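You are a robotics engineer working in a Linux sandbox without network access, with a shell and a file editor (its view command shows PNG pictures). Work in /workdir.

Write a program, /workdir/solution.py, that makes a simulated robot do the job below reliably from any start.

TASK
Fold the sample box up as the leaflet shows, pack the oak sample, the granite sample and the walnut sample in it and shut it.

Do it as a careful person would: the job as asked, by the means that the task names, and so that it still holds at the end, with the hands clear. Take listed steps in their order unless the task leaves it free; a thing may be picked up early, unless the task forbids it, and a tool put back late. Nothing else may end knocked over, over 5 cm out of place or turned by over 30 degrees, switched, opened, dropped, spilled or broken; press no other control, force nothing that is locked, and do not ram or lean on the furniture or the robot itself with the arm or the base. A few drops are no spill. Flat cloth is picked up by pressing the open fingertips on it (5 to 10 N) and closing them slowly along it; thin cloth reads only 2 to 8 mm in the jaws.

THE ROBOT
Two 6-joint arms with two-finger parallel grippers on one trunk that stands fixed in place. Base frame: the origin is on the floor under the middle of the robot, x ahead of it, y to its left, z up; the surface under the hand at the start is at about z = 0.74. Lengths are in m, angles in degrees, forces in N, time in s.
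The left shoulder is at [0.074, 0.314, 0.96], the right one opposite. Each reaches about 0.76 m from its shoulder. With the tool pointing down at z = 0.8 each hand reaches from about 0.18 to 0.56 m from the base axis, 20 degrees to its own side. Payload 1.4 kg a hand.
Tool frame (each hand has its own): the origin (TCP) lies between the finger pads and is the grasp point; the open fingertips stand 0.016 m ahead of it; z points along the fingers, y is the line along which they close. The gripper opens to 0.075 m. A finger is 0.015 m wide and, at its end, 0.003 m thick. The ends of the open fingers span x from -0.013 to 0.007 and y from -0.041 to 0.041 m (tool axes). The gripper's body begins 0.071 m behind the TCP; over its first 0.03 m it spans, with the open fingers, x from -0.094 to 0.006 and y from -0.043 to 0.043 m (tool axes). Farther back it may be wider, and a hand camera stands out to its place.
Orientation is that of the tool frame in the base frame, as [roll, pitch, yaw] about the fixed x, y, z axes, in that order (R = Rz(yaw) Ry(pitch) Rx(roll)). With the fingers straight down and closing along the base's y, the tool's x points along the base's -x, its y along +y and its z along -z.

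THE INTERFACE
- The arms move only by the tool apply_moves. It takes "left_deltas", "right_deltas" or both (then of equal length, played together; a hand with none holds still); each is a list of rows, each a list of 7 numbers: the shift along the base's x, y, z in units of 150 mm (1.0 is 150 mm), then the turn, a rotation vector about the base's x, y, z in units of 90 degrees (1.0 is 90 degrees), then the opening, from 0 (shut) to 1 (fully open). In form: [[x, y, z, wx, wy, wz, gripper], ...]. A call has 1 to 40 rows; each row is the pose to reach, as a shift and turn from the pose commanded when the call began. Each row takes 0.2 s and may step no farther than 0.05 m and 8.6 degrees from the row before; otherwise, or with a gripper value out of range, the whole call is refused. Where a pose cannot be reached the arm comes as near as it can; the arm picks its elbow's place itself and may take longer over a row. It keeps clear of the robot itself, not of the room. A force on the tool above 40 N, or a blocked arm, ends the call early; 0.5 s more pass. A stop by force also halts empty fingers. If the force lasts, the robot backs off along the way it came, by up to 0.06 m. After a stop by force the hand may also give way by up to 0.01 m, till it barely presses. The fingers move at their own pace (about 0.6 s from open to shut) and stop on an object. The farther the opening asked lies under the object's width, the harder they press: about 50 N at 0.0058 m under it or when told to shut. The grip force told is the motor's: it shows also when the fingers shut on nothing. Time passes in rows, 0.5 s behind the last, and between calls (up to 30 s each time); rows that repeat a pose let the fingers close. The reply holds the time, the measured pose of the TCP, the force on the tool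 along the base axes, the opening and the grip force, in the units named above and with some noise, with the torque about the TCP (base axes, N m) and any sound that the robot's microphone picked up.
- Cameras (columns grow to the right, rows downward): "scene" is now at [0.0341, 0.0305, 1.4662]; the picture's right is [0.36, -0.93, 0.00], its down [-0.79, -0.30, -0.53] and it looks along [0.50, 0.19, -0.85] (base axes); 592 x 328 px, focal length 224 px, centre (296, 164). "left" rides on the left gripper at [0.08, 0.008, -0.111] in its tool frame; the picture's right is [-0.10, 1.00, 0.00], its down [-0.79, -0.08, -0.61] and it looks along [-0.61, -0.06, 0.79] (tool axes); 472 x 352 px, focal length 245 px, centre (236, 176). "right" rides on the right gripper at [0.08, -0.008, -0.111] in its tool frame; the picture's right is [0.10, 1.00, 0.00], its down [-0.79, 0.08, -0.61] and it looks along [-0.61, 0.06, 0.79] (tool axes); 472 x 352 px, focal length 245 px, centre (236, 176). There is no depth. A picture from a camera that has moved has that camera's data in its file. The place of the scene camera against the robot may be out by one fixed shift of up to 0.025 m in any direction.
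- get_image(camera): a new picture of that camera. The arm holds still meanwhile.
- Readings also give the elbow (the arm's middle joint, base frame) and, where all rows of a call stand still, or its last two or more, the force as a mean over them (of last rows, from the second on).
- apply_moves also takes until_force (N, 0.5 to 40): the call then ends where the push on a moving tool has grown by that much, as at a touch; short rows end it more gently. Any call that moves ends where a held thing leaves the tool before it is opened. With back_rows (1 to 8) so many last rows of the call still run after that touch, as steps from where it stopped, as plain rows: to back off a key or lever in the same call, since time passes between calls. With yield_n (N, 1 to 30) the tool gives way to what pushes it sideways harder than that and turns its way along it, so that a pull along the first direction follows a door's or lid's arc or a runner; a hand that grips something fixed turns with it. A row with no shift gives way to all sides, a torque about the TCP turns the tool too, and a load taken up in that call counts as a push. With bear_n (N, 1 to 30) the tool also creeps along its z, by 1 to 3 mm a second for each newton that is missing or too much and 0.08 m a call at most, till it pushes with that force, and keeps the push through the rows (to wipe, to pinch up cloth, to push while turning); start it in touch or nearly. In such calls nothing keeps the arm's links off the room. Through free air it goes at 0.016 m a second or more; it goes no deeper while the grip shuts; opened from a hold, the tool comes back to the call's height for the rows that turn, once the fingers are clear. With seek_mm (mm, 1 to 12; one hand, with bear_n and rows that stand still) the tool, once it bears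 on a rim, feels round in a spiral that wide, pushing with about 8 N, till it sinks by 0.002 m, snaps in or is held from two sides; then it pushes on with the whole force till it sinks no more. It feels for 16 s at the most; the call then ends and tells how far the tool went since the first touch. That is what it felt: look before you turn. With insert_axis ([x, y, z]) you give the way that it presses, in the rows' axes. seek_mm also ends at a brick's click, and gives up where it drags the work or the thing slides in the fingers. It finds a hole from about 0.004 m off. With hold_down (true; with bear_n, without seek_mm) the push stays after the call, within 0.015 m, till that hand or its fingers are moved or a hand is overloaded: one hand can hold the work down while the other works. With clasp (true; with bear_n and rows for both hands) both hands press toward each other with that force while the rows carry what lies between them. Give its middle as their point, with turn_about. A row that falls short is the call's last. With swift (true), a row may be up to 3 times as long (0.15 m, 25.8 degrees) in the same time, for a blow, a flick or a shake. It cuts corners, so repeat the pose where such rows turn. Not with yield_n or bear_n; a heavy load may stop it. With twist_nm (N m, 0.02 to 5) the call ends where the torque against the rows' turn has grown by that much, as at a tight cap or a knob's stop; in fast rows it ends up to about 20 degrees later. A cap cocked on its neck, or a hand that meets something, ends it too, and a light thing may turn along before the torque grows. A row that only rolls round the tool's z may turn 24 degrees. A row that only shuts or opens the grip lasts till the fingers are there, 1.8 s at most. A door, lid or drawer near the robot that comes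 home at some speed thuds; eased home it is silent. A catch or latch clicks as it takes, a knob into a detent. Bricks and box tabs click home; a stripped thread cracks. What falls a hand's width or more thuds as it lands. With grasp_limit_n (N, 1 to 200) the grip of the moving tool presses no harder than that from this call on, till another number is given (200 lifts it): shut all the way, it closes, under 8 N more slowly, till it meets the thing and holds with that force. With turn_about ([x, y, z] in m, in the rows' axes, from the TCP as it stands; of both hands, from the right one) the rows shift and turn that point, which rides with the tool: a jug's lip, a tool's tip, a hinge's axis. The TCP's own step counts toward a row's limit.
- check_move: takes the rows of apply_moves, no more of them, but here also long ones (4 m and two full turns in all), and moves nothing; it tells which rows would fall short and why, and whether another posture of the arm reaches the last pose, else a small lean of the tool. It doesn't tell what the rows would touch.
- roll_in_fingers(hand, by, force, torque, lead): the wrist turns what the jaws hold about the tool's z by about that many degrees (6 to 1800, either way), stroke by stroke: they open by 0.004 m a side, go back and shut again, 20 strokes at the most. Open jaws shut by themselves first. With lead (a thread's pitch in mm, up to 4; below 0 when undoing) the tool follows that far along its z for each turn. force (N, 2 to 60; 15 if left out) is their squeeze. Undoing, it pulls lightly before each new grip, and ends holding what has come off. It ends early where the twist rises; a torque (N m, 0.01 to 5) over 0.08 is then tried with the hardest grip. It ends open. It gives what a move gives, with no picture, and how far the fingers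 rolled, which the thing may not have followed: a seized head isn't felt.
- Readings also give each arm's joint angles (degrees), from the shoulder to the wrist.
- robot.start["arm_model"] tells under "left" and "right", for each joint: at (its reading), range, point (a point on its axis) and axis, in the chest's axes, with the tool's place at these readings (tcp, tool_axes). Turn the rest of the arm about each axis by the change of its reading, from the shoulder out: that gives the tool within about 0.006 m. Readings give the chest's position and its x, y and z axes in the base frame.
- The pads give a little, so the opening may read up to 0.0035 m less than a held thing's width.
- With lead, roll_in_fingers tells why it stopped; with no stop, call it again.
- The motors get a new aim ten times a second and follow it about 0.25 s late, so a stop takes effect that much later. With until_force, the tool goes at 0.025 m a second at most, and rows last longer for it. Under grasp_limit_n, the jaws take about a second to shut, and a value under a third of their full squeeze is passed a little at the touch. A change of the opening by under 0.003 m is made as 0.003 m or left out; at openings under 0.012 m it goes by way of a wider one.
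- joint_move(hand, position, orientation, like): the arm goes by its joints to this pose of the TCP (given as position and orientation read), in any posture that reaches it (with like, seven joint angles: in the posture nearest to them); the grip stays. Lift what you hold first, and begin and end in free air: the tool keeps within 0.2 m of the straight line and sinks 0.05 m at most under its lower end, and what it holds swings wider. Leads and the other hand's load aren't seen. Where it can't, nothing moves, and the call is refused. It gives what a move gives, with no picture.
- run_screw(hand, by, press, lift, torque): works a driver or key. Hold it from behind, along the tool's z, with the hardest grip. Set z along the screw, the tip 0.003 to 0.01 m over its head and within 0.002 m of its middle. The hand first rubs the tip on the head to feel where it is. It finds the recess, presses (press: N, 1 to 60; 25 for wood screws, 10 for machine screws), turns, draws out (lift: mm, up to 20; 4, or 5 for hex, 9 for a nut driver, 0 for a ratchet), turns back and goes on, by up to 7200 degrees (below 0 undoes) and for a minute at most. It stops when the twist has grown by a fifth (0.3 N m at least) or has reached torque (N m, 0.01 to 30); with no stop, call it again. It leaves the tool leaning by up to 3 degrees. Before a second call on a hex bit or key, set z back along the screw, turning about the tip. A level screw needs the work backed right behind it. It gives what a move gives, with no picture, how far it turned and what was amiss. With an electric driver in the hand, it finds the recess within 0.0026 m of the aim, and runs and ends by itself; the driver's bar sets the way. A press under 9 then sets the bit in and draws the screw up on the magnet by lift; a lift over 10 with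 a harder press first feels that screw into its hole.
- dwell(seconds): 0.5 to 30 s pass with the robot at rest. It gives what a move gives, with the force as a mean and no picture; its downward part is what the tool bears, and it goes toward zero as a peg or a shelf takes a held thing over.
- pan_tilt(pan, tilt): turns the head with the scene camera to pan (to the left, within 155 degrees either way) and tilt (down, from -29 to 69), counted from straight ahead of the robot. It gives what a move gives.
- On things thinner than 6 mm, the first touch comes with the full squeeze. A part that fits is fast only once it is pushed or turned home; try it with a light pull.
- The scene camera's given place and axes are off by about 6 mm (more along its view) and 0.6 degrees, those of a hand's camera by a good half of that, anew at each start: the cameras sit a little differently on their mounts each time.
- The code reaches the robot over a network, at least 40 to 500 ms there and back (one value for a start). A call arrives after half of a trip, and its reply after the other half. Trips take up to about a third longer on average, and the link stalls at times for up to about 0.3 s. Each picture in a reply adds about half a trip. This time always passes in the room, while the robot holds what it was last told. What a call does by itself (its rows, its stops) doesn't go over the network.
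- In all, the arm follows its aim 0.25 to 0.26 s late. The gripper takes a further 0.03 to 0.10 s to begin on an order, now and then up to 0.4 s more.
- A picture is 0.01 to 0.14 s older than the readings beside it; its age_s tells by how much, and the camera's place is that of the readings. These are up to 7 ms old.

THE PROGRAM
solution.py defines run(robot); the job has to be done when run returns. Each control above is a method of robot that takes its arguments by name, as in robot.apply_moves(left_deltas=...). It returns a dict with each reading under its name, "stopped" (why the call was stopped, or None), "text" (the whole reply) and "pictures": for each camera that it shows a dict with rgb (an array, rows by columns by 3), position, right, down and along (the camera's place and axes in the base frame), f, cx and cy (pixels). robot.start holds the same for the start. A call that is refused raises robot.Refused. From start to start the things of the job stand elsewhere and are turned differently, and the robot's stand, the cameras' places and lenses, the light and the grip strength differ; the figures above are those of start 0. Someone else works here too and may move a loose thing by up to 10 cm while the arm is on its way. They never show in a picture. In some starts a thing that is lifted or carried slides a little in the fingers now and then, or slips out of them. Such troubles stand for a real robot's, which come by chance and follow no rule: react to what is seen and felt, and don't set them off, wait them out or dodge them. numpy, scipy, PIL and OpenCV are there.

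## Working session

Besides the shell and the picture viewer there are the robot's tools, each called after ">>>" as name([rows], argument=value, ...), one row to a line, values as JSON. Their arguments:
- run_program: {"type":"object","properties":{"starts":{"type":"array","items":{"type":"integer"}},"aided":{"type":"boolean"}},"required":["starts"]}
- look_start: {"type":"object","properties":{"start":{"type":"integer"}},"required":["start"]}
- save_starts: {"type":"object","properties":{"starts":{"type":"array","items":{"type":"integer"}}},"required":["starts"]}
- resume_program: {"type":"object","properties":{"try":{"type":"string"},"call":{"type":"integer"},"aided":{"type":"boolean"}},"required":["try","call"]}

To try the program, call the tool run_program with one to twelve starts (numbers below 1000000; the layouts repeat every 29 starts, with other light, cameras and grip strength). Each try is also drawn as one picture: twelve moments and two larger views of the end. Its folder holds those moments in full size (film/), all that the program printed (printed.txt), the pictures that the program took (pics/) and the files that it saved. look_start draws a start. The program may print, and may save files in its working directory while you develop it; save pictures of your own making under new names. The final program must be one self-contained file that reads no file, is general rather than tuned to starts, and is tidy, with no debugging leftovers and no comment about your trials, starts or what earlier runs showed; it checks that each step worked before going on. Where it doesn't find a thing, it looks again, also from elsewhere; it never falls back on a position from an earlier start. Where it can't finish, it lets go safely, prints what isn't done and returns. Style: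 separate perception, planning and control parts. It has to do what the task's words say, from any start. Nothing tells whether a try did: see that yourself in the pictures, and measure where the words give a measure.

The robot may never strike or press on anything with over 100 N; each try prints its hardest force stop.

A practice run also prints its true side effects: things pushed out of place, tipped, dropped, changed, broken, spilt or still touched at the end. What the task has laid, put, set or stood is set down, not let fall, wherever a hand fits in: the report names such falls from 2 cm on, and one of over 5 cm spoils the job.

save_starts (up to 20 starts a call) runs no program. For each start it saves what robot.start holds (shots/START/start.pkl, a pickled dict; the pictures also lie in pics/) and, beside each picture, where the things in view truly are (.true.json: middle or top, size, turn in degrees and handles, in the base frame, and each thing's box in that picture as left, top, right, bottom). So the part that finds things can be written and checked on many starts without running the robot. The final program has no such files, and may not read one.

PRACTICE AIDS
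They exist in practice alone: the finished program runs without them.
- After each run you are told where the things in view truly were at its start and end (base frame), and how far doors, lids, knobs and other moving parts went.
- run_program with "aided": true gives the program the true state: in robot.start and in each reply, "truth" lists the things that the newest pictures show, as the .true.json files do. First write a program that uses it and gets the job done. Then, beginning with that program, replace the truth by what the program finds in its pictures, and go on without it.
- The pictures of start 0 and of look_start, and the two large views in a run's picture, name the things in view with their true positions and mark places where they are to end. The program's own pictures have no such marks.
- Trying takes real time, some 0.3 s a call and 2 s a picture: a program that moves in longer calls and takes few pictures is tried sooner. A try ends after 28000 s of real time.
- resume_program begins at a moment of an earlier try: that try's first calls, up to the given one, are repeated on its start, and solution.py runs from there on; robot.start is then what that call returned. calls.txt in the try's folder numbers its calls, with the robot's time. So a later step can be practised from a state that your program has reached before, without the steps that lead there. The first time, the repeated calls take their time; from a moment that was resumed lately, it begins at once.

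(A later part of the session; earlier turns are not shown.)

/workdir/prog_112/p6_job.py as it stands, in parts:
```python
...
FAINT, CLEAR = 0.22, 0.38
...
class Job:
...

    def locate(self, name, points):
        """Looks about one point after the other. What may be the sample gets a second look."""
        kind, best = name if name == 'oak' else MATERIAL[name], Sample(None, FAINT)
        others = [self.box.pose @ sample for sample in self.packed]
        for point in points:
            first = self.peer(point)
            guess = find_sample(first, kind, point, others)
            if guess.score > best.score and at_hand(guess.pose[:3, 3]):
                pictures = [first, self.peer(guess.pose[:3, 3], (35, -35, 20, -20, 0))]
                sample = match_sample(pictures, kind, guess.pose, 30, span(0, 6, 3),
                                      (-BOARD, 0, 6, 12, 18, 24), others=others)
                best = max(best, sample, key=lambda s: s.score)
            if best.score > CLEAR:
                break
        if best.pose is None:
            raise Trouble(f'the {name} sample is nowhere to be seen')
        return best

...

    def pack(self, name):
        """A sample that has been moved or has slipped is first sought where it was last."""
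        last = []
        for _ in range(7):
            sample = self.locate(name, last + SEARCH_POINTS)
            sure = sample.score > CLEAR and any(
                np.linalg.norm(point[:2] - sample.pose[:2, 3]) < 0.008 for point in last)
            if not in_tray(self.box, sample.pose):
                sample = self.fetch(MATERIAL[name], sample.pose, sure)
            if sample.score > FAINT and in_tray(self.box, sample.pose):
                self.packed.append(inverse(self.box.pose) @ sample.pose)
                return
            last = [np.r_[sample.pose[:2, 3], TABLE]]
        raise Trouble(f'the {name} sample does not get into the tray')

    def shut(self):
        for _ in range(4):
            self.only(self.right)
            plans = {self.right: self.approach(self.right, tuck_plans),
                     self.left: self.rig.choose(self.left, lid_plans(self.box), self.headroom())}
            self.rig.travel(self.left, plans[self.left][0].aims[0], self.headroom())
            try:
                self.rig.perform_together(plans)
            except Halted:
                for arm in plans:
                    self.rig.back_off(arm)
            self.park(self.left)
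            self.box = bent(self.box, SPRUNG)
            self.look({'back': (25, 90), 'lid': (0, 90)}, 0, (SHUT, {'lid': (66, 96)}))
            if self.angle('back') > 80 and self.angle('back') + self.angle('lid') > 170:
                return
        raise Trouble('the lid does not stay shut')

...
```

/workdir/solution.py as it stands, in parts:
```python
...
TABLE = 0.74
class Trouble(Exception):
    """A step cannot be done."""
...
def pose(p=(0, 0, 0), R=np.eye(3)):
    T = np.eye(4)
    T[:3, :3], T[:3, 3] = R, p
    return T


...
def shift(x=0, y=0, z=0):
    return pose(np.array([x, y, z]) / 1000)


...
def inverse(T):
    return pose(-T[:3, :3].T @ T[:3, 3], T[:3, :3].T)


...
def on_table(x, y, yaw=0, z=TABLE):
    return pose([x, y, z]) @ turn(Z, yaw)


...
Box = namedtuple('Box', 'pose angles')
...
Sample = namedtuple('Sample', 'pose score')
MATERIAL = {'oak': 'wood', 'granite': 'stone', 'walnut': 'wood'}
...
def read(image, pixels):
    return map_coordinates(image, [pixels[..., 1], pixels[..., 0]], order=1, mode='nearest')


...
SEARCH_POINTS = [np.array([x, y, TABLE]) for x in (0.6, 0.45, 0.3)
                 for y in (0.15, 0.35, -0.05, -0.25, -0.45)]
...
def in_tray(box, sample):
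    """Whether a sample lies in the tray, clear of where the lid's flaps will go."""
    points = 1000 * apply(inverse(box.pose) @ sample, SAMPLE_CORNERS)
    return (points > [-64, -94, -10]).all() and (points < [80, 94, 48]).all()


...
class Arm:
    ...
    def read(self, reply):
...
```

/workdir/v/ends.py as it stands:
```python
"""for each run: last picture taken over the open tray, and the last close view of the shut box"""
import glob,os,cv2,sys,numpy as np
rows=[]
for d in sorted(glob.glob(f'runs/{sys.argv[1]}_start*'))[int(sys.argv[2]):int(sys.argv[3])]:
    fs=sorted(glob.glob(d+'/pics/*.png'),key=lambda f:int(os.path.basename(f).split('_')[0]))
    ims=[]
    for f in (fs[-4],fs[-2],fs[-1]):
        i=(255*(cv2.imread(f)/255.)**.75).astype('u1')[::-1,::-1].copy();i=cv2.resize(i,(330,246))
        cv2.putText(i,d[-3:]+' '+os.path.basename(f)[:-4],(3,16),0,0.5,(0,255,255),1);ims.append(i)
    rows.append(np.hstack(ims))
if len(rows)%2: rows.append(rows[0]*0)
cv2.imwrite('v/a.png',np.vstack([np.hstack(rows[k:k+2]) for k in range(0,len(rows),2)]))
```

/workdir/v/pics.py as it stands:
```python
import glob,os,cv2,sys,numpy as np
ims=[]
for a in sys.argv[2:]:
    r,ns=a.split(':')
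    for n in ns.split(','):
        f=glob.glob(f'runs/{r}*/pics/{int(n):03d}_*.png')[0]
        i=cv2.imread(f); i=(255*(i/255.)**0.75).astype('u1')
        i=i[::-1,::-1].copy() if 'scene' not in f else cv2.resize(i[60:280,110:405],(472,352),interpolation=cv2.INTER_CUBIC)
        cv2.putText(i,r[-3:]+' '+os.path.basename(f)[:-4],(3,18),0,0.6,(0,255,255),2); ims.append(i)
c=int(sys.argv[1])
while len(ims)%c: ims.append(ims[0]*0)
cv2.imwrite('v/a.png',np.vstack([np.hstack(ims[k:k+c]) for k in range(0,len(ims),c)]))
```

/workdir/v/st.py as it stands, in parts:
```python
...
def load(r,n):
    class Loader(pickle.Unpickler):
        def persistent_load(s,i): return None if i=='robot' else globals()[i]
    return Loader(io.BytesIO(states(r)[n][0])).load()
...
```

View /workdir/v/a.png

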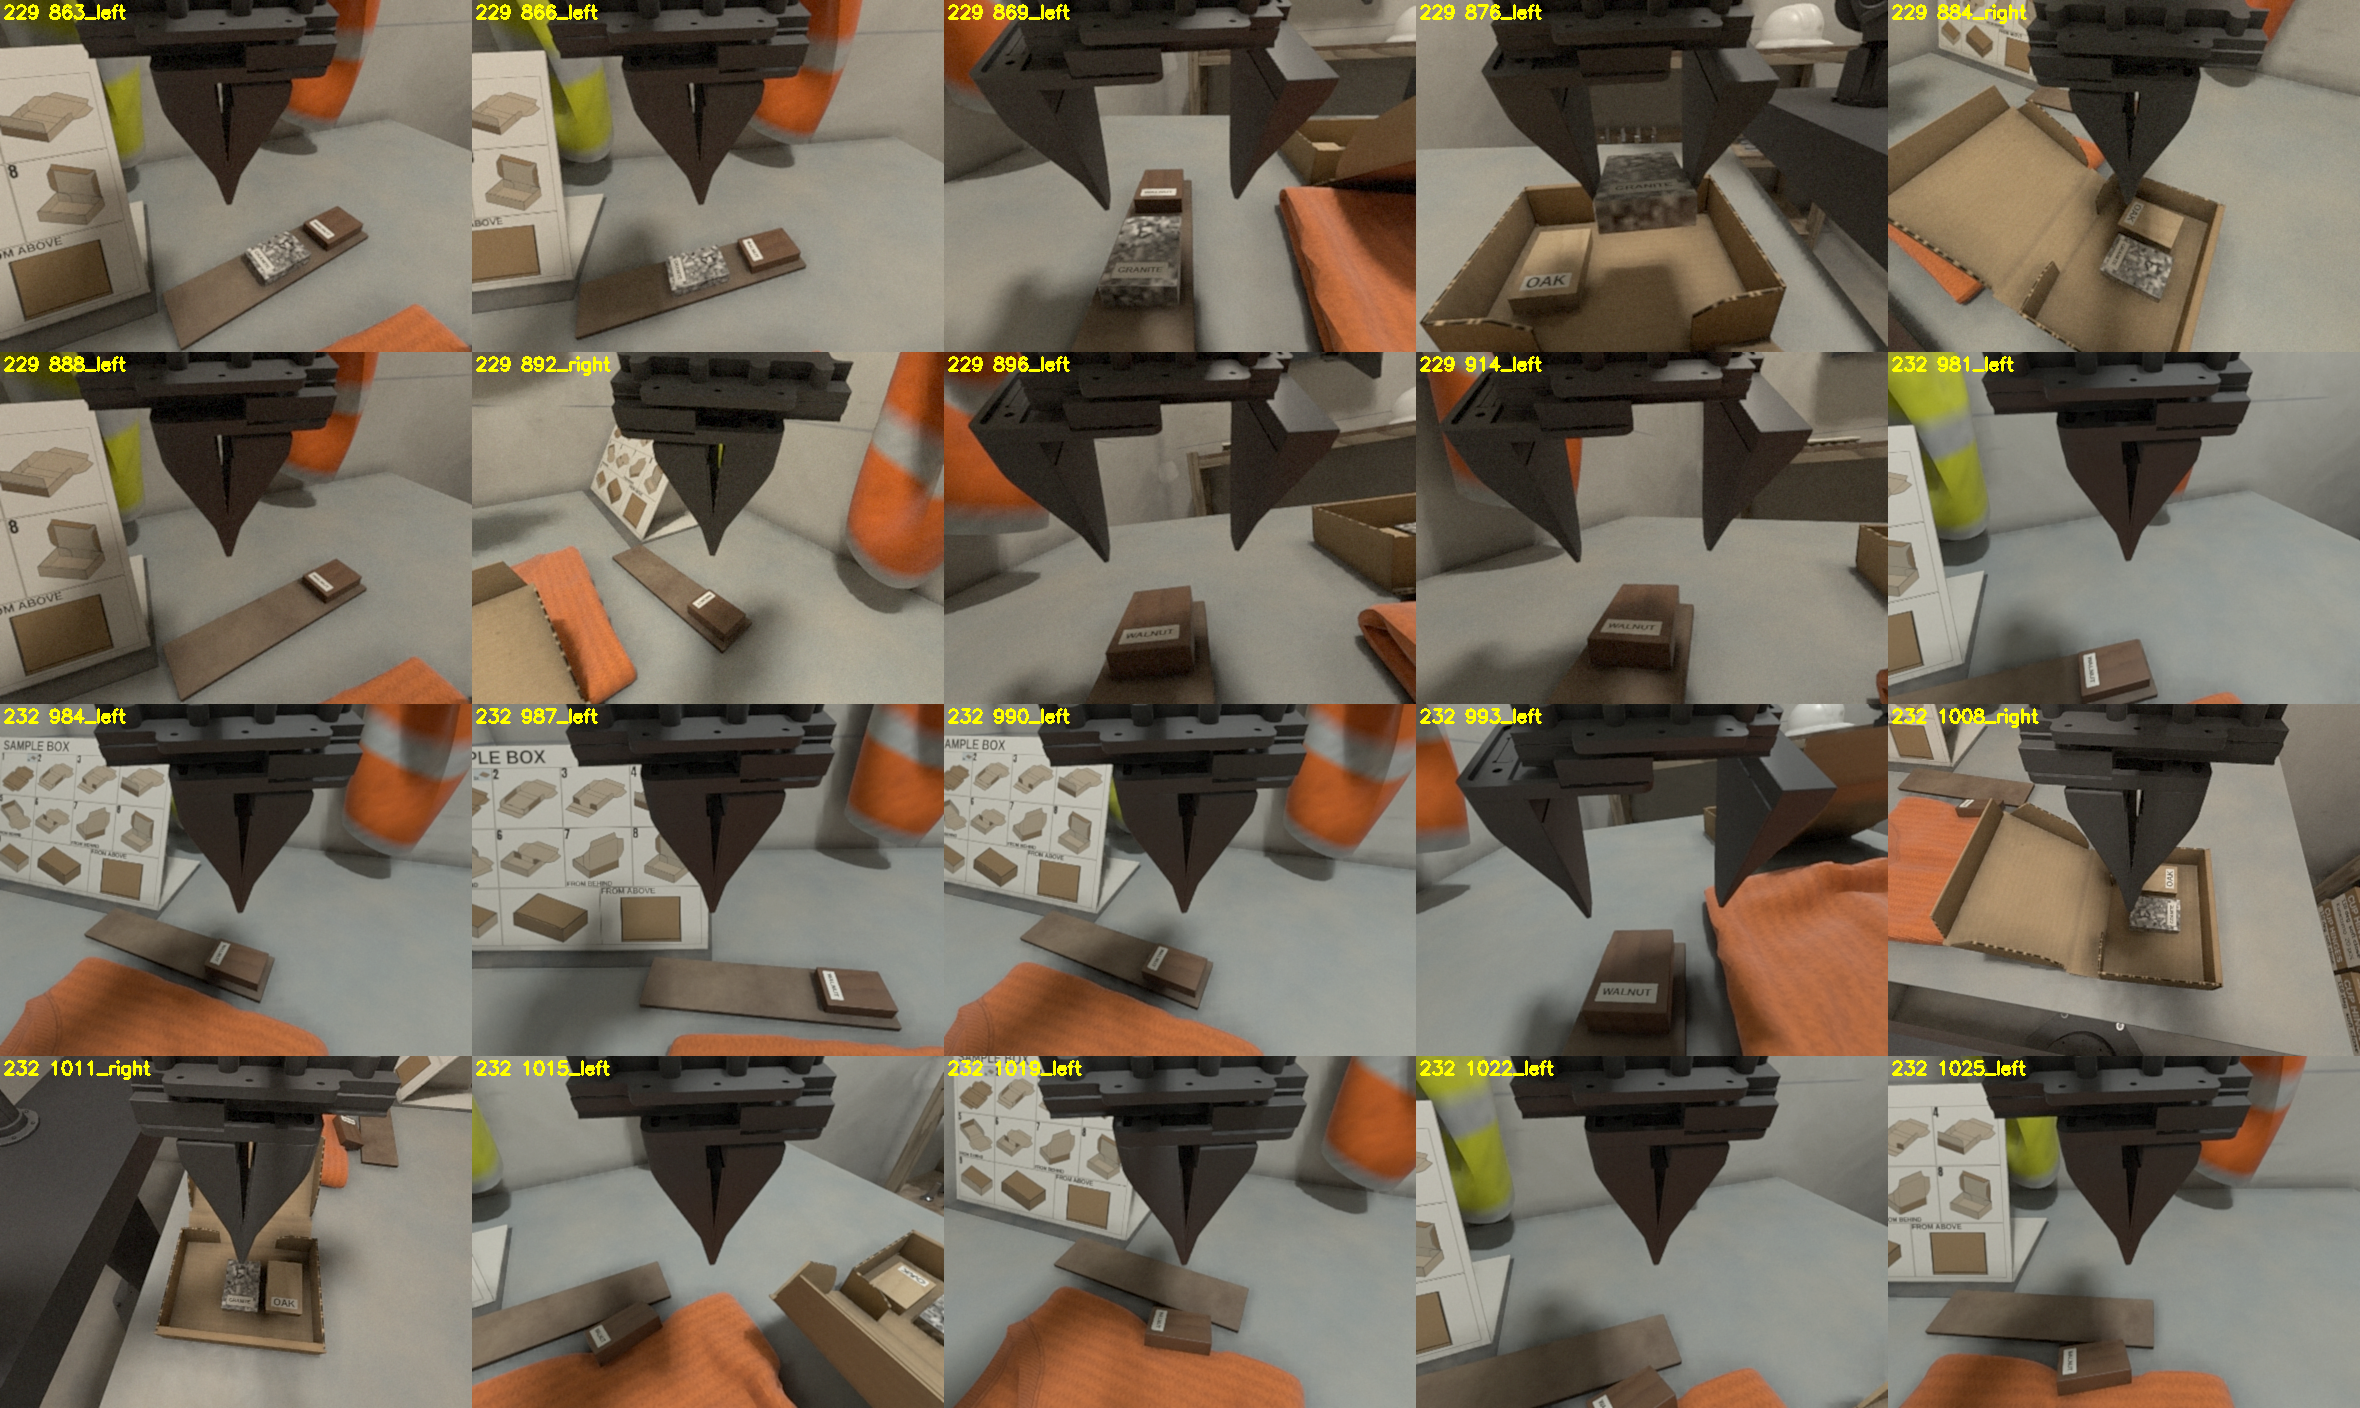

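```bash
cd /workdir && cat prog/p5_ctl.py
```

```text
# ---------------------------------------------------------------------------------------------
# Control
# ---------------------------------------------------------------------------------------------

STIFFNESS = np.array([80, 80, 80, 11, 11, 10])
FRICTION_LAG = np.radians([0.3, 0.7, 0.5, 0.4, 0.55, 0.45])
MOST_GIVE = 105
Row = namedtuple('Row', 'command aim q way')


class Halted(Trouble):
    """A move has ended early."""


def bridge(command, row, step=48):
    """The rows that lead from a command to a row, none of them too long."""
    count = int(np.ceil(max(1, *np.divide(apart(row.command, command), (step, 8.4)))))
    return [row._replace(command=blend(command, row.command, (k + 1) / count))
            for k in range(count)]


class Arm:
    """Turns aims into commands that allow for the arm's offsets, softness and friction."""

    def __init__(self, name, start):
        self.name = name
        chest = from_axes(start['chest position'], start['chest axes'])
        self.nominal = self.chain = Chain(start['arm_model'][name], chest)
        self.mount, self.bias, self.squeeze, self.adrift = None, np.zeros(6), HARDEST, False
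        self.read(start)
        self.last = Row(self.told, Aim(self.T, self.width), self.q, np.zeros(6))

    def read(self, reply):
        def reading(name):
            return np.array(reply[f'{self.name}_{name}'])

        R = Rotation.from_euler('xyz', reading('orientation'), degrees=True).as_matrix()
        self.told = pose(reading('position'), R)
        self.load = np.r_[reading('ft_force'), reading('wrist_torque')]
        self.width = 1000 * float(reading('gripper_width'))
        self.q = self.nominal.solve(self.told, np.radians(reading('joint angles'))[JOINTS])[0]
        self.T, self.J, self.joints = self.chain.forward(self.q)

    def laden(self):
        """Whether the jaws are shut on something as wide as a sample."""
        return bool(self.last.aim.width == 0 and abs(self.width - SAMPLE_SIZE[1]) < 6)

    def held_up(self):
        """How far the tool has stayed above its aim."""
        return 1000 * (self.T - self.last.aim.T)[2, 3]

    def correct(self, offsets):
        self.chain, self.mount = self.nominal.corrected(offsets), nudge(offsets[12:])
        self.T, self.J, self.joints = self.chain.forward(self.q)
        aim = self.last.aim._replace(T=self.chain.forward(self.last.q)[0])
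        self.last = self.last._replace(aim=aim)

    def lose_track(self, stopped):
        """Starts anew from the readings, after a move that has not gone as commanded."""
        sprung = self.nominal.forward(self.q - self.J.T @ self.load / STIFFNESS)[0]
        self.last = Row(self.told if stopped else sprung, Aim(self.T, self.last.aim.width), self.q,
                        self.last.way)
        self.adrift = True

    def regain_track(self):
        """At rest in free air, tells the true command from how far the tool is off its aim."""
        wanted, command = self.nominal.forward(self.last.q)[0], self.last.command
        R = self.told[:3, :3] @ wanted[:3, :3].T @ command[:3, :3]
        command = pose(command[:3, 3] + self.told[:3, 3] - wanted[:3, 3], R)
        self.last, self.adrift = self.last._replace(command=command), False

    def bend(self, aim, q):
        """How far the joints give under an aim's load."""
        return self.chain.forward(q)[1].T @ np.r_[aim.force, aim.torque] / STIFFNESS

    def bearable(self, aims):
        """Eases the loads of a stroke that would end with its command far beyond the tool."""
        q = self.chain.solve(aims[-1].T, self.last.q)[0]
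        give = apart(self.chain.forward(q + self.bend(aims[-1], q))[0], aims[-1].T)[0]
        return [loaded(aim, MOST_GIVE / max(give, MOST_GIVE)) for aim in aims]

    def rows_to(self, before, aim, q):
        way = np.clip(before.way + 3 * (q - before.q) / FRICTION_LAG, -1, 1)
        joints = q + self.bias + way * FRICTION_LAG + self.bend(aim, q)
        command = self.nominal.forward(np.clip(joints, *(self.chain.range + [0.005, -0.005]).T))[0]
        return bridge(before.command, Row(command, aim, q, way))

    def straight_rows(self, aims, step, after=None):
        rows = [after or self.last]
        for aim in aims:
            start = rows[-1].aim
            sizes = (*apart(aim.T, start.T), np.linalg.norm(aim.force - start.force))
            limits = step, min(7, 0.4 * step + 2), 6
            count = int(np.ceil(max(1, *np.divide(sizes, limits)) - 1e-6))
            for s in np.arange(1, count + 1) / count:
                between = Aim(blend(start.T, aim.T, s),
                              *(a + s * (b - a) for a, b in zip(start[1:], aim[1:])))
                q, reached = self.chain.solve(between.T, rows[-1].q)
                if not reached:
                    raise Halted(f'the {self.name} hand cannot follow its path')
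                rows += self.rows_to(rows[-1], between, q)
        return rows[1:]

    def swing_rows(self, aim, after):
        goal, reached = self.chain.search(aim.T, after.q)
        if not reached:
            raise Halted(f'the {self.name} hand cannot get there')
        way = [self.chain.forward(q)[0] for q in np.linspace(after.q, goal, 9)]
        pace = np.max([np.divide(apart(A, B), (44, 7.6)) for A, B in zip(way, way[1:])])
        count, rows = int(8 * pace) + 1, [after]
        for s in np.arange(1, count + 1) / count:
            q = after.q + s * (goal - after.q)
            width = ramp(s, [0.2, 0.8], [after.aim.width, aim.width])
            rows += self.rows_to(rows[-1], Aim(self.chain.forward(q)[0], width), q)
        return rows[1:]

    def route_rows(self, aim, height):
        """The way to an aim on which the fingertips pass everything so high over the table."""
        self.bias = np.zeros(6)
        rows = self.straight_rows([aloft(self.chain, self.last.q, self.last.aim, height)], 40)
        rows += self.swing_rows(aloft(self.chain, rows[-1].q, aim, height), rows[-1])
        return rows + self.straight_rows([aim], 15, rows[-1])

    def trim(self):
        """At rest in free air, learns how far the arm is still off its aim."""
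        self.bias = self.bias + self.last.q - self.q

    def deltas(self, rows):
        sent, turned, out = self.last.command, np.zeros(3), []
        for row in rows:
            short = unspin(row.command[:3, :3] @ sent[:3, :3].T)
            long = short - 2 * np.pi * unit(short + 1e-9)
            turned = min((short, long), key=lambda way: np.linalg.norm(way - turned))
            out.append(np.r_[(row.command - sent)[:3, 3] / 0.15, turned / (np.pi / 2),
                             np.clip(row.aim.width / OPEN, 0, 1)].tolist())
        return out


class Rig:
    """The robot's two arms, its cameras and its microphone."""

    def __init__(self, robot):
        self.robot = robot
        self.arms = self.left, self.right = Arm('left', robot.start), Arm('right', robot.start)
        self.greys, self.head_error, self.sounds = {}, None, ''

    def call(self, control, **arguments):
        try:
            reply = getattr(self.robot, control)(**arguments)
        except self.robot.Refused as refusal:
            raise Halted(str(refusal)) from None
        if 'left_position' in reply:
            for arm in self.arms:
                arm.read(reply)
        self.sounds += ''.join(line for line in reply['text'].splitlines() if 'heard' in line)
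        return reply

    def picture(self, arm=None):
        """A picture from the camera on an arm, or from the one on the head."""
        camera = arm.name if arm else 'scene'
        picture = Picture(self.call('get_image', camera=camera)['pictures'][camera],
                          self.greys.get(camera))
        self.greys[camera] = picture.grey
        if arm:
            picture.q, picture.mount = arm.q, inverse(arm.told) @ picture.T
            picture.T = arm.T @ picture.mount @ (np.eye(4) if arm.mount is None else arm.mount)
        elif self.head_error is None:
            picture.spread = np.array([15] * 3 + [0.5] * 3)
        else:
            picture.correct(self.head_error)
        for other in self.arms:
            hulls = hand_hulls(other.T, other.width) + [apply(other.T, LOAD)] * other.laden()
            for hull in hulls + ([] if other is arm else link_hulls(other.T, other.joints)):
                picture.cover(picture.free, hull, 0, 8 if other.mount is None else 3)
        return picture

    def play(self, rows, hold=1, squeeze=HARDEST):
        """Plays rows for one arm or both, and holds the last one."""
        count = max(map(len, rows.values())) + hold
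        rows = {arm: own + own[-1:] * (count - len(own)) for arm, own in rows.items()}
        for first in range(0, count, 40):
            part = {arm: own[first:first + 40] for arm, own in rows.items()}
            arguments = {f'{arm.name}_deltas': arm.deltas(own) for arm, own in part.items()}
            if any(arm.squeeze != squeeze for arm in part):
                arguments['grasp_limit_n'] = squeeze
            reply = self.call('apply_moves', **arguments)
            for arm, own in part.items():
                arm.last, arm.squeeze = own[-1], squeeze
            if reply['stopped']:
                return self.recover(reply, {arm: own[first:] for arm, own in rows.items()}, squeeze)
            for arm in part:
                if f'{arm.name} hand out of reach' in reply['text']:
                    arm.lose_track(False)
                    raise Halted('a hand has fallen short')

    def recover(self, reply, rows, squeeze):
        """A stop slackens both arms. The idle one takes up its hold again, and the other goes on
        if all that has happened is that its half-open jaws have lost touch with a flap."""
        number = int((re.findall(r'in row (\d+)', reply['text']) or [40])[0])
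        rows = {arm: own[min(number, len(own)) - 1:] for arm, own in rows.items()}
        holds = {arm: bridge(arm.told, arm.last, 12) for arm in self.arms if arm not in rows}
        half_open = any(own[0].aim.width for own in rows.values())
        goes_on = half_open and 'left the tool' in reply['stopped']
        for arm in self.arms:
            arm.last = (rows[arm][0] if arm in rows else arm.last)._replace(command=arm.told)
            if arm in rows and not goes_on:
                arm.lose_track(True)
        if holds:
            self.play(holds)
        if not goes_on:
            raise Halted(reply['stopped'])
        self.play({arm: bridge(arm.last.command, own[0]) + own[1:] for arm, own in rows.items()},
                  0, squeeze)

    def move(self, paths, step=25, hold=1, squeeze=HARDEST):
        rows = {arm: arm.straight_rows(arm.bearable(aims), step) for arm, aims in paths.items()}
        self.play(rows, hold, squeeze)

    def clear(self, arm, plan, height):
        """Whether the robot finds that a plan keeps clear of its body and its other arm."""
        rows = arm.route_rows(plan[0].aims[0], height)
        some = list(np.linspace(0, len(rows) - 1, 8))
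        for stroke in plan:
            rows += arm.straight_rows([loaded(aim, 1.25) for aim in stroke.aims], 40, rows[-1])
            some.append(len(rows) - 1)
        some += list(np.linspace(some[7], some[-1], 40 - len(some)))
        deltas = arm.deltas([rows[i] for i in sorted(set(map(round, some)))])
        return 'fall short' not in self.call('check_move', **{f'{arm.name}_deltas': deltas})['text']

    def choose(self, arm, plans, height=0):
        """The first plan that the arm can get to and carry out."""
        for plan in plans:
            if within_reach(arm.chain, arm.last.q, plan) and self.clear(arm, plan, height):
                return plan
        raise Trouble(f'the {arm.name} hand cannot get there')

    def perform(self, arm, plan):
        for stroke in plan:
            if stroke.aims:
                self.move({arm: stroke.aims}, stroke.step, stroke.hold, stroke.squeeze)
            if stroke.exact:
                self.insist(arm)
            if stroke.firm and arm.held_up() < -12:
                raise Halted('what the hand presses on gives way')

    def perform_together(self, plans):
        for strokes in zip(*plans.values()):
            paths = {arm: stroke.aims for arm, stroke in zip(plans, strokes) if stroke.aims}
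            self.move(paths, 10, 2)

    def insist(self, arm):
        """Pushes and presses harder till the tool is at its aim, or deeper."""
        for tries in (3, 2, 1, 0):
            aim = arm.last.aim
            miss = np.minimum(1000 * (aim.T - arm.T)[:3, 3], [np.inf, np.inf, 0])
            force = aim.force + [0.4, 0.4, 1.2] * miss
            if not tries or np.linalg.norm(miss) < 3.5 or np.linalg.norm(force) > 28:
                break
            self.move({arm: [aim._replace(force=force)]}, hold=2, squeeze=arm.squeeze)
        if np.linalg.norm(miss) > 12:
            raise Halted('the hand is held up')

    def travel(self, arm, aim, height=0):
        self.play({arm: arm.route_rows(aim, height)}, 1 + 2 * arm.adrift)
        if arm.adrift:
            arm.regain_track()
            self.move({arm: [aim]})

    def park(self, arm, height):
        if apart(arm.last.aim.T, PARK[arm.name])[0] > 20:
            self.travel(arm, Aim(PARK[arm.name], arm.last.aim.width), height)

    def back_off(self, arm):
        """Opens the jaws a little and draws the hand out upward."""
        T, width = arm.last.aim.T, min(arm.width + 20, OPEN)
        self.move({arm: [Aim(T, width)]}, hold=3)
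        ways = (Aim(tilted(arm.chain, up(T, 55), deg), width) for deg in (0, 8, -8, 16, 24))
        self.perform(arm, self.choose(arm, ([Stroke([way], 12)] for way in ways)))
```

```bash
cd /workdir && ls runs/112_start229 runs/112_start229/film; grep -n "" runs/112_start229/calls.txt | sed -n '900,965p' | cut -d: -f2 | tr '\n' ';'; echo; grep -n "" runs/112_start232/calls.txt | sed -n '1005,1065p' | cut -d: -f2 | tr '\n' ';'; echo; python3 - <<'E'
import json
for r,n in (('229','896_left'),('229','914_left'),('229','921_left'),('232','993_left'),('232','1008_right')):
    d=json.load(open(f'runs/112_start{r}/pics/{n}.json')); print(r,n,{k:d[k] for k in d if k in('position','along','right','clock','time','t')}, list(d))
E
python3 v/pics.py 3 112_start229:907,910,914,921,929,932; grep -n "SAMPLE_SIZE\b.*=\|^BOARD\|BOARD =" prog/*.py | head
```

```text
runs/112_start229:
calls.txt
film
film.png
pics
printed.txt
solution.py

runs/112_start229/film:
00_0s.png
01_49s.png
02_101s.png
03_156s.png
04_254s.png
05_410s.png
06_639s.png
07_838s.png
08_1039s.png
09_1221s.png
10_1514s.png
11_1792s.png

1005 1838.8 s get_image;1006 1841.2 s apply_moves;1007 1841.3 s check_move;1008 1844.9 s apply_moves;1009 1844.9 s get_image;1010 1845.9 s check_move;1011 1848.2 s apply_moves;1012 1848.3 s get_image;1013 1849.2 s check_move;1014 1851.8 s apply_moves;1015 1851.8 s get_image;1016 1854.3 s apply_moves;1017 1854.5 s check_move;1018 1858.9 s apply_moves;1019 1858.9 s get_image;1020 1860.5 s apply_moves;1021 1862.5 s apply_moves;1022 1865.7 s apply_moves;1023 1867.2 s apply_moves;1024 1867.3 s check_move;1025 1869.1 s apply_moves;1026 1869.1 s check_move;1027 1871.5 s apply_moves;1028 1871.6 s get_image;1029 1872.5 s check_move;1030 1874.3 s apply_moves;1031 1874.4 s get_image;1032 1874.7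 s check_move;1033 1877.2 s apply_moves;1034 1877.3 s get_image;1035 1878.2 s check_move;1036 1880.0 s apply_moves;1037 1880.0 s get_image;1038 1880.3 s check_move;1039 1882.5 s apply_moves;1040 1882.5 s get_image;1041 1883.4 s check_move;1042 1885.3 s apply_moves;1043 1885.4 s get_image;1044 1888.2 s apply_moves;1045 1888.3 s check_move;1046 1891.8 s apply_moves;1047 1891.9 s get_image;1048 1896.5 s apply_moves;1049 1896.6 s check_move;1050 1899.2 s apply_moves;1051 1899.2 s get_image;1052 1902.2 s apply_moves;1053 1902.3 s check_move;1054 1905.3 s apply_moves;1055 1905.3 s get_image;1056 1906.2 s check_move;1057 1908.2 s apply_moves;1058 1908.2 s get_image;1059 1909.1 s check_move;1060 1911.2 s apply_moves;1061 1911.3 s get_image;1062 1913.8 s apply_moves;1063 1914.0 s check_move;1064 1916.6 s apply_moves;1065 1916.6 s get_image;
229 896_left {'position': [0.5476, 0.1295, 0.8602], 'right': [0.9712, 0.2147, 0.1028], 'along': [0.23, -0.9575, -0.1741]} ['position', 'right', 'down', 'along', 'f', 'cx', 'cy', 'age_s']
229 914_left {'position': [0.5231, 0.1132, 0.8594], 'right': [0.8814, 0.4724, 0.0072], 'along': [0.4657, -0.8662, -0.1809]} ['position', 'right', 'down', 'along', 'f', 'cx', 'cy', 'age_s']
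229 921_left {'position': [0.2505, -0.0192, 0.9129], 'right': [0.9995, 0.0277, -0.0155], 'along': [0.0213, -0.9463, -0.3225]} ['position', 'right', 'down', 'along', 'f', 'cx', 'cy', 'age_s']
232 993_left {'position': [0.5551, 0.3031, 0.8886], 'right': [0.999, 0.0091, 0.0435], 'along': [0.0287, -0.8802, -0.4737]} ['position', 'right', 'down', 'along', 'f', 'cx', 'cy', 'age_s']
232 1008_right {'position': [0.1982, -0.1515, 1.107], 'right': [-0.222, 0.9744, 0.0342], 'along': [0.5063, 0.1452, -0.85]} ['position', 'right', 'down', 'along', 'f', 'cx', 'cy', 'age_s']
prog/p1_geo.py:183:SAMPLE_SIZE = np.array([75, 50, 19])
prog/p1_geo.py:185:BOARD = 9
```

View /workdir/v/a.png

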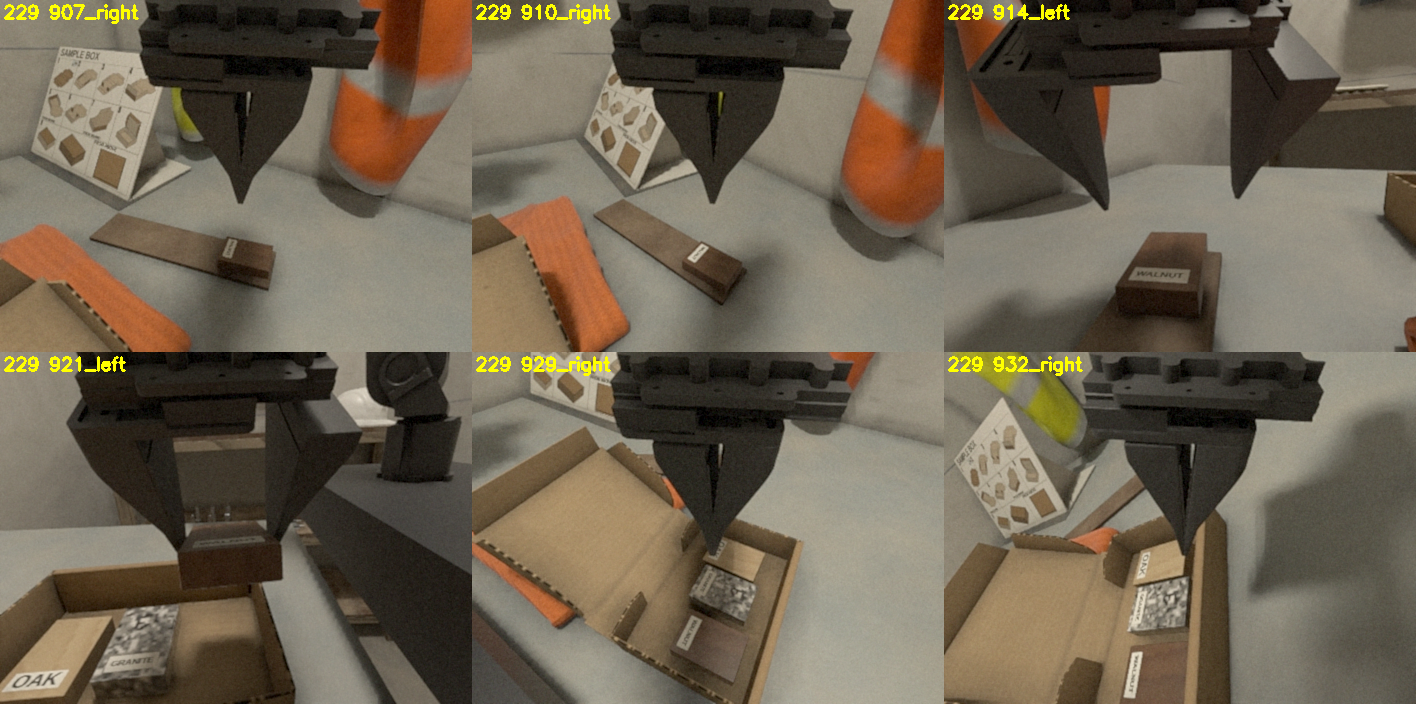

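```bash
cd /workdir && cat runs/112_start232/printed.txt; grep -l "does not get into" runs/1[01]*/printed.txt; grep -l "nowhere to be seen" runs/1[01]*/printed.txt; cat prog/p3_samples.py; python3 - <<'E'
import json,glob,os
fs=sorted(glob.glob('runs/112_start232/pics/*.json'),key=lambda f:int(os.path.basename(f).split('_')[0]))
out=[]
for f in fs:
    n=int(os.path.basename(f).split('_')[0])
    d=json.load(open(f))
    if n>990 and d['position'][2]<0.96: out.append((n,f[-9:-5],[round(x,3) for x in d['position']]))
print(len([f for f in fs if int(os.path.basename(f).split('_')[0])>990]),out)
E
nproc
```

```text
Trying again, because a flap does not stay up.
Trying again, because the walnut sample does not get into the tray.
Trying again, because the walnut sample does not get into the tray.
Stopped because the walnut sample is nowhere to be seen. Not done: packing the walnut sample, shutting the lid.
runs/103_start205/printed.txt
runs/112_start232/printed.txt
runs/103_start208/printed.txt
runs/112_start232/printed.txt
# --- the samples ---

GRAIN = np.array([0.05, 0.03, 0.012])[:, None, None] ** 2


def rise(value, low, high):
    return np.clip((value - low) / (high - low), 0, 1)


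def looks(picture):
    """For each pixel: its brightness, its warmth, how speckled it is and whether it is in view."""
    specks = cv2.blur(np.abs(picture.light - cv2.medianBlur(picture.light, 5)), (3, 3))
    return np.dstack([picture.light, picture.warm, np.minimum(specks, 0.05), picture.free])


class Patches:
    """The looks of rectangles in a level plane, placed at each point of a square grid."""

    def __init__(self, picture, image, plane, grid):
        self.step, self.count = 1000 * (grid[1] - grid[0]), len(grid)
        self.margin = round(46 / self.step)
        wide = span(0, grid[-1] + self.margin * self.step / 1000, self.step / 1000)
        self.sums = np.array(cv2.integral2(picture.overhead(image, wide, wide, plane)), 'f8')

    def __call__(self, *limits):
        """Their means and variances."""
        x0, x1, y0, y1 = np.round(np.array(limits) / self.step + self.margin + 0.5).astype(int)
        strip = self.sums[:, x1:x1 + self.count] - self.sums[:, x0:x0 + self.count]
        total = strip[:, :, y1:y1 + self.count] - strip[:, :, y0:y0 + self.count]
        mean, square = (total / ((x1 - x0) * (y1 - y0))).transpose(0, 3, 1, 2)
        return mean, square - mean ** 2

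    def contrast(self, inside, outside):
        """From 0 to 1, how clearly two rectangles differ."""
        (inner, noise), (outer, more) = self(*inside), self(*outside)
        step = ((inner - outer)[:3] ** 2 / ((noise + more)[:3] + GRAIN)).sum(0)
        return step / (step + 2.5) * (np.minimum(inner[3], outer[3]) > 0.9)

    def edge(self, axis, sign):
        """How clearly an edge of a sample's face shows. Shade may lie on one half of it."""
        at, half = sign * SAMPLE_SIZE[axis] / 2, SAMPLE_SIZE[1 - axis] / 2 - 3
        strips = [np.ravel([across, along][::1 - 2 * axis]) for along in ((-half, 0), (0, half))
                  for across in ((at - 4, at), (at, at + 4))]
        return (self.contrast(*strips[:2]) + self.contrast(*strips[2:])) / 2


def stone_score(top):
    (_, warm, specks, _), noise = top(-35, 35, -22, 22)
    coloured = rise(noise[1], 0.002, 0.014) + rise(warm, 0.15, 0.3)
    return (rise(specks, 0.012, 0.028) - coloured - 1) / 2


def wood_scores(top):
    """How much a face looks like labelled wood, and how surely that wood is dark.

    Shade does not change how a wood compares with its own label.
    """
    scores, dark = [], []
    for s in (1, -1):
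        (_, warm, _, _), noise = top(*sorted((-33 * s, 12 * s)), -21, 21)
        label, beside = (top(*sorted(s * np.array(ends)), -16, 16)[0]
                         for ends in ((20, 32), (3, 12)))
        labelled = rise(beside[1] - label[1], 0.08, 0.2) * rise(label[2], 0.006, 0.018)
        plain = rise(warm, 0.1, 0.2) - rise(noise[0] / 12 + noise[1], 0.003, 0.025)
        scores.append((plain - 1) / 2 + (labelled - 1) / 4)
        dark.append(labelled * rise(label[0] - beside[0], 0.35, 0.5))
    return np.max(scores, 0), np.max(dark, 0)


def sample_scores(picture, image, kind, foot, grid):
    """How well stone, wood or oak fits the picture, at the points of a square grid about a pose."""
    top, bottom = (Patches(picture, image, up(foot, z), grid) for z in (SAMPLE_SIZE[2], 0))
    eye, outline = apply(inverse(foot), picture.T[:3, 3]), 0
    for axis, sign in itertools.product((0, 1), (1, -1)):
        flank = rise(sign * np.expand_dims(eye[axis] - grid, 1 - axis), 0.03, 0.1) / 2
        outline += (1 - flank) * top.edge(axis, sign) / 4
        if flank.any():
            outline += flank * bottom.edge(axis, sign) / 4
    if kind == 'stone':
        return outline + stone_score(top)
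    wood, dark = wood_scores(top)
    return outline + wood - (kind == 'oak') * dark / 2


def match_sample(pictures, kind, near, reach, yaws, heights=(0,), pull=0.004, others=()):
    """The best place for a sample about a pose, where it does not overlap the others.

    pull is the price of each millimetre from that pose.
    """
    images, grid = [looks(p) for p in pictures], span(0, reach / 1000, min(reach / 20, 2.5) / 1000)
    best = Sample(near, -np.inf)
    for yaw, height in itertools.product(yaws, heights):
        foot = near @ shift(z=height) @ turn(Z, yaw)
        scores = np.mean([sample_scores(picture, image, kind, foot, grid)
                          for picture, image in zip(pictures, images)], 0)
        squares = 1e6 * (grid[:, None] ** 2 + grid ** 2) + height ** 2 + yaw ** 2 / 4
        scores -= pull * np.sqrt(squares)
        for other in others:
            points = apply(inverse(foot) @ other, SAMPLE_CORNERS)
            least = (np.ptp(points, axis=0) + SAMPLE_SIZE / 1000)[:2] / 2 - 0.012
            near_x, near_y = (np.abs(grid[:, None] - points.mean(0)[:2]) < least).T
            scores -= np.outer(near_x, near_y)
        i, j = np.unravel_index(scores.argmax(), scores.shape)
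        if scores[i, j] > best.score:
            best = Sample(foot @ pose([grid[i], grid[j], 0]), scores[i, j])
    return best


def find_sample(picture, kind, point, others):
    """Searches widely about a point, taking the sample to lie as high as on the board."""
    near = up(on_table(*point[:2]), BOARD)
    return match_sample([picture], kind, near, 190, range(0, 180, 6), pull=0, others=others)

397 [(993, 'left', [0.555, 0.303, 0.889]), (1084, 'left', [0.464, 0.406, 0.89]), (1180, 'left', [0.516, 0.324, 0.895]), (1252, 'left', [0.466, 0.401, 0.89]), (1327, 'left', [0.468, 0.405, 0.89]), (1402, 'left', [0.471, 0.406, 0.89]), (1480, 'left', [0.464, 0.403, 0.89]), (1566, 'left', [0.509, 0.323, 0.896]), (1638, 'left', [0.466, 0.405, 0.891]), (1716, 'left', [0.469, 0.405, 0.891]), (1816, 'left', [0.469, 0.393, 0.891]), (1907, 'left', [0.508, 0.323, 0.894]), (2007, 'left', [0.466, 0.383, 0.891]), (2093, 'left', [0.465, 0.381, 0.889]), (2193, 'left', [0.468, 0.38, 0.891]), (2271, 'left', [0.466, 0.372, 0.89]), (2345, 'left', [0.466, 0.369, 0.89])]
2
```

```bash
cd /workdir && python3 v/pics.py 4 112_start232:1084,1180,1252,1327,1566,1816,1907,2345; grep -n "def render\|def spans\|def aloft" -A12 prog/p4_plan.py prog/p1_geo.py | head -60; sed -n '1066,1100p' runs/112_start232/calls.txt | tr '\n' ';'
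```

```text
prog/p4_plan.py:60:def aloft(chain, q, aim, height):
prog/p4_plan.py-61-    """An aim above the given one with the fingertips at least so high over the table."""
prog/p4_plan.py-62-    T = up(aim.T, max(0, height - tip_height(aim)))
prog/p4_plan.py-63-    for pull, tilt in ((0, 0), (20, 0), (40, 0), (60, 10), (90, 15), (120, 25), (160, 30)):
prog/p4_plan.py-64-        over = tilted(chain, pose(pull / 1000 * chain.inward(T)) @ T, tilt)
prog/p4_plan.py-65-        if chain.follows([over], q):
prog/p4_plan.py-66-            return Aim(over, aim.width)
prog/p4_plan.py-67-    return Aim(aim.T, aim.width)
prog/p4_plan.py-68-
prog/p4_plan.py-69-
prog/p4_plan.py-70-# --- looking ---
prog/p4_plan.py-71-
prog/p4_plan.py-72-PARK = {'left': pose([0.26, 0.3, 1.0]) @ attitude(),
--
prog/p1_geo.py:279:    def spans(self, T):
prog/p1_geo.py-280-        """A quick test of whether the wrist is near enough to the shoulder."""
prog/p1_geo.py-281-        wrist = apply(T, [-0.044, 0, -0.24]) - self.point[0]
prog/p1_geo.py-282-        return np.hypot(np.hypot(*wrist[:2]) - 0.02, wrist[2] - 0.041) < 0.506
prog/p1_geo.py-283-
prog/p1_geo.py-284-    def follows(self, poses, q, room=0.05):
prog/p1_geo.py-285-        """Whether the arm can go through these poses without changing its posture."""
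prog/p1_geo.py-286-        if not all(self.spans(T) for T in poses):
prog/p1_geo.py-287-            return False
prog/p1_geo.py-288-        q, reached = self.search(poses[0], q, room)
prog/p1_geo.py-289-        for T in poses[1:]:
prog/p1_geo.py-290-            if reached:
prog/p1_geo.py-291-                q, reached = self.solve(T, q, room)
1066 1917.7 s check_move;1067 1920.1 s apply_moves;1068 1920.1 s get_image;1069 1920.4 s check_move;1070 1922.8 s apply_moves;1071 1922.8 s get_image;1072 1923.9 s check_move;1073 1926.0 s apply_moves;1074 1926.0 s get_image;1075 1928.8 s apply_moves;1076 1928.9 s check_move;1077 1932.9 s apply_moves;1078 1933.0 s get_image;1079 1933.9 s check_move;1080 1936.3 s apply_moves;1081 1936.3 s get_image;1082 1937.3 s check_move;1083 1939.7 s apply_moves;1084 1939.7 s get_image;1085 1942.9 s apply_moves;1086 1943.0 s check_move;1087 1945.1 s apply_moves;1088 1945.2 s get_image;1089 1948.2 s apply_moves;1090 1948.2 s check_move;1091 1952.8 s apply_moves;1092 1952.8 s get_image;1093 1957.8 s apply_moves;1094 1957.9 s check_move;1095 1959.7 s apply_moves;1096 1959.7 s get_image;1097 1960.8 s check_move;1098 1963.2 s apply_moves;1099 1963.2 s get_image;1100 1966.2 s apply_moves;
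```

View /workdir/v/a.png

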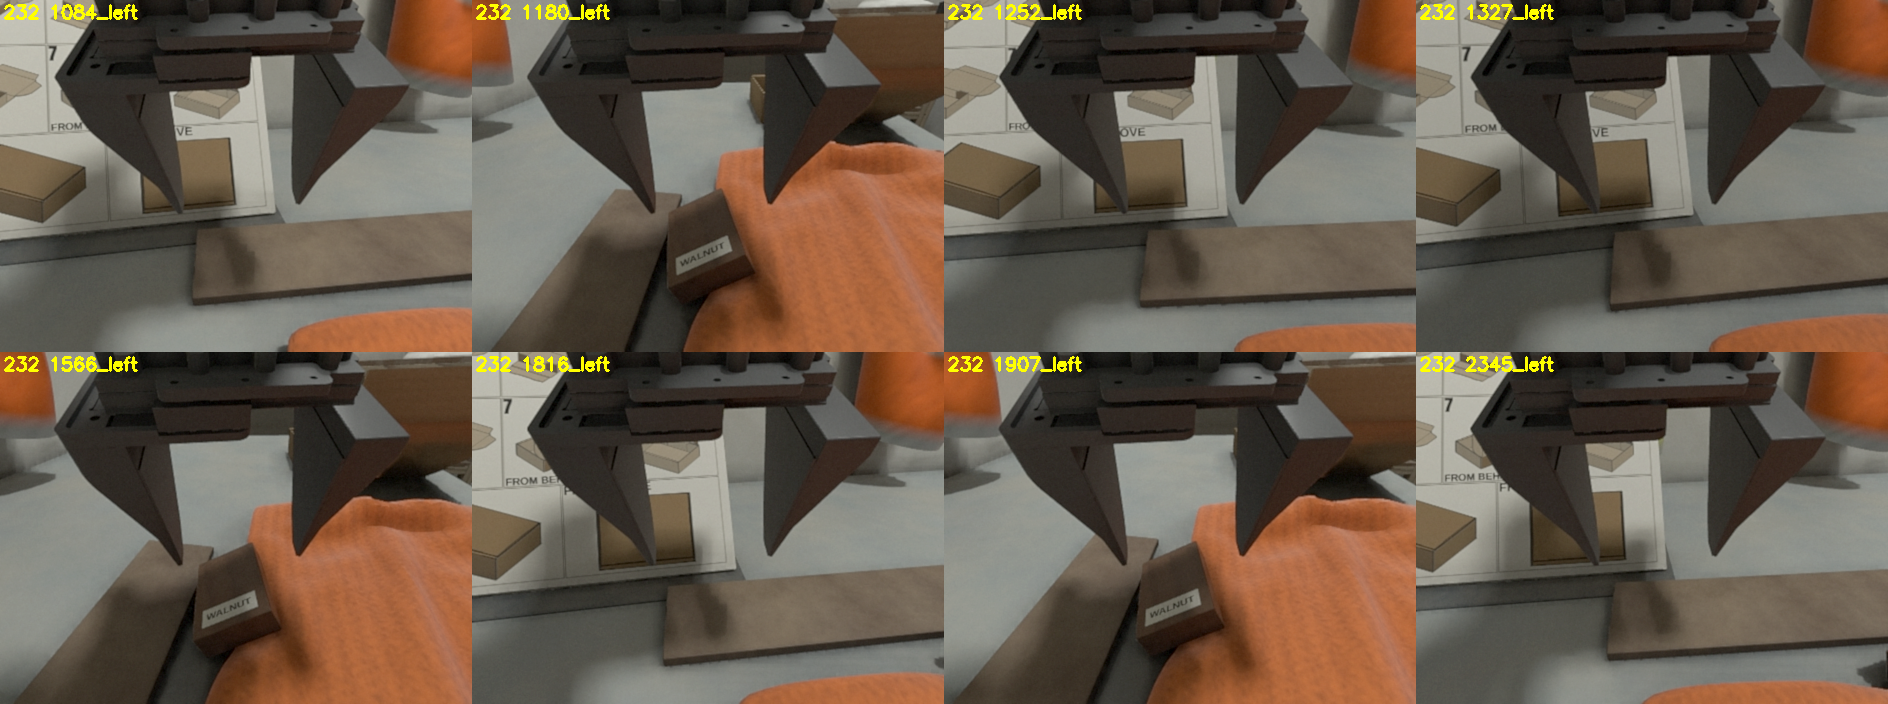

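```bash
cd /workdir && python3 - <<'E'
p='prog/p6_job.py'; s=open(p).read()
def sub(a,b):
    global s
    assert s.count(a)==1,a
    s=s.replace(a,b)
sub("    def locate(self, name, points):\n","    def locate(self, name, points, lookalikes):\n")
sub("        others = [self.box.pose @ sample for sample in self.packed]\n        for point in points:",
    "        others = lookalikes + [self.box.pose @ sample for sample in self.packed]\n        for point in points:")
a=s.index("    def pack(self, name):"); b=s.index("    def shut(self):")
s=s[:a]+'''    def pack(self, name):
        """A sample that has been moved or has slipped is first sought where it was last.

        What is found twice in one place is grasped even if it looks odd from close by. If it is
        faint and nothing comes of that, it is taken for something else.
        """
        last, tried, lookalikes = [], [], []
        for _ in range(7):
            sample = found = self.locate(name, last + SEARCH_POINTS, lookalikes)
            again = any(np.linalg.norm((found.pose - other)[:2, 3]) < 0.012 for other in tried)
            if not in_tray(self.box, found.pose):
                sample = self.fetch(MATERIAL[name], found.pose, again)
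            if sample.score > FAINT and in_tray(self.box, sample.pose):
                self.packed.append(inverse(self.box.pose) @ sample.pose)
                return
            last = [np.r_[sample.pose[:2, 3], TABLE]]
            tried.append(found.pose)
            if again and found.score <= CLEAR:
                lookalikes.append(found.pose)
        raise Trouble(f'the {name} sample does not get into the tray')

'''+s[b:]
open(p,'w').write(s)
E
./mk.sh final; diff <(cat prog_112/p6_job.py) prog/p6_job.py; md5sum solution.py; python3 - <<'E'
import sys; sys.path.insert(0,'/workdir')
import solution as S, numpy as np
# logic check of pack with a stand-in: a lookalike that outscores a tilted sample
class J(S.Job):
    def __init__(s): s.box=S.Box(S.on_table(0.3,-0.1),{}); s.packed=[]; s.log=[]
    def locate(s,name,points,look):
        c=[S.Sample(S.on_table(0.58,0.41),0.32),S.Sample(S.on_table(0.52,0.2),0.27)]
        return next(x for x in c if not any(np.allclose(x.pose,l) for l in look))
    def fetch(s,m,p,sure):
        s.log.append((p[:2,3].round(2).tolist(),sure))
        return S.Sample(s.box.pose@S.shift(0,0,3),0.5) if sure and p[1,3]<0.3 else S.Sample(p,0)
j=J(); j.pack('walnut'); print(j.log,len(j.packed))
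E
awk 'length>100' solution.py | wc -l; cp -r prog prog_113
```

```text
379c379
<     def locate(self, name, points):
---
>     def locate(self, name, points, lookalikes):
382c382
<         others = [self.box.pose @ sample for sample in self.packed]
---
>         others = lookalikes + [self.box.pose @ sample for sample in self.packed]
471,472c471,476
<         """A sample that has been moved or has slipped is first sought where it was last."""
<         last = []
---
>         """A sample that has been moved or has slipped is first sought where it was last.
> 
>         What is found twice in one place is grasped even if it looks odd from close by. If it is
>         faint and nothing comes of that, it is taken for something else.
>         """
>         last, tried, lookalikes = [], [], []
474,478c478,481
<             sample = self.locate(name, last + SEARCH_POINTS)
<             sure = sample.score > CLEAR and any(
<                 np.linalg.norm(point[:2] - sample.pose[:2, 3]) < 0.008 for point in last)
<             if not in_tray(self.box, sample.pose):
<                 sample = self.fetch(MATERIAL[name], sample.pose, sure)
---
>             sample = found = self.locate(name, last + SEARCH_POINTS, lookalikes)
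>             again = any(np.linalg.norm((found.pose - other)[:2, 3]) < 0.012 for other in tried)
>             if not in_tray(self.box, found.pose):
>                 sample = self.fetch(MATERIAL[name], found.pose, again)
482a486,488
>             tried.append(found.pose)
>             if again and found.score <= CLEAR:
>                 lookalikes.append(found.pose)
090c3e3a4b7ad2b825587258d6a81f6e  solution.py
[([0.58, 0.41], False), ([0.58, 0.41], True), ([0.52, 0.2], False), ([0.52, 0.2], True)] 1
0
```

```bash
cd /workdir && python3 v/ends.py 112 0 12
```

```text
(no output)
```

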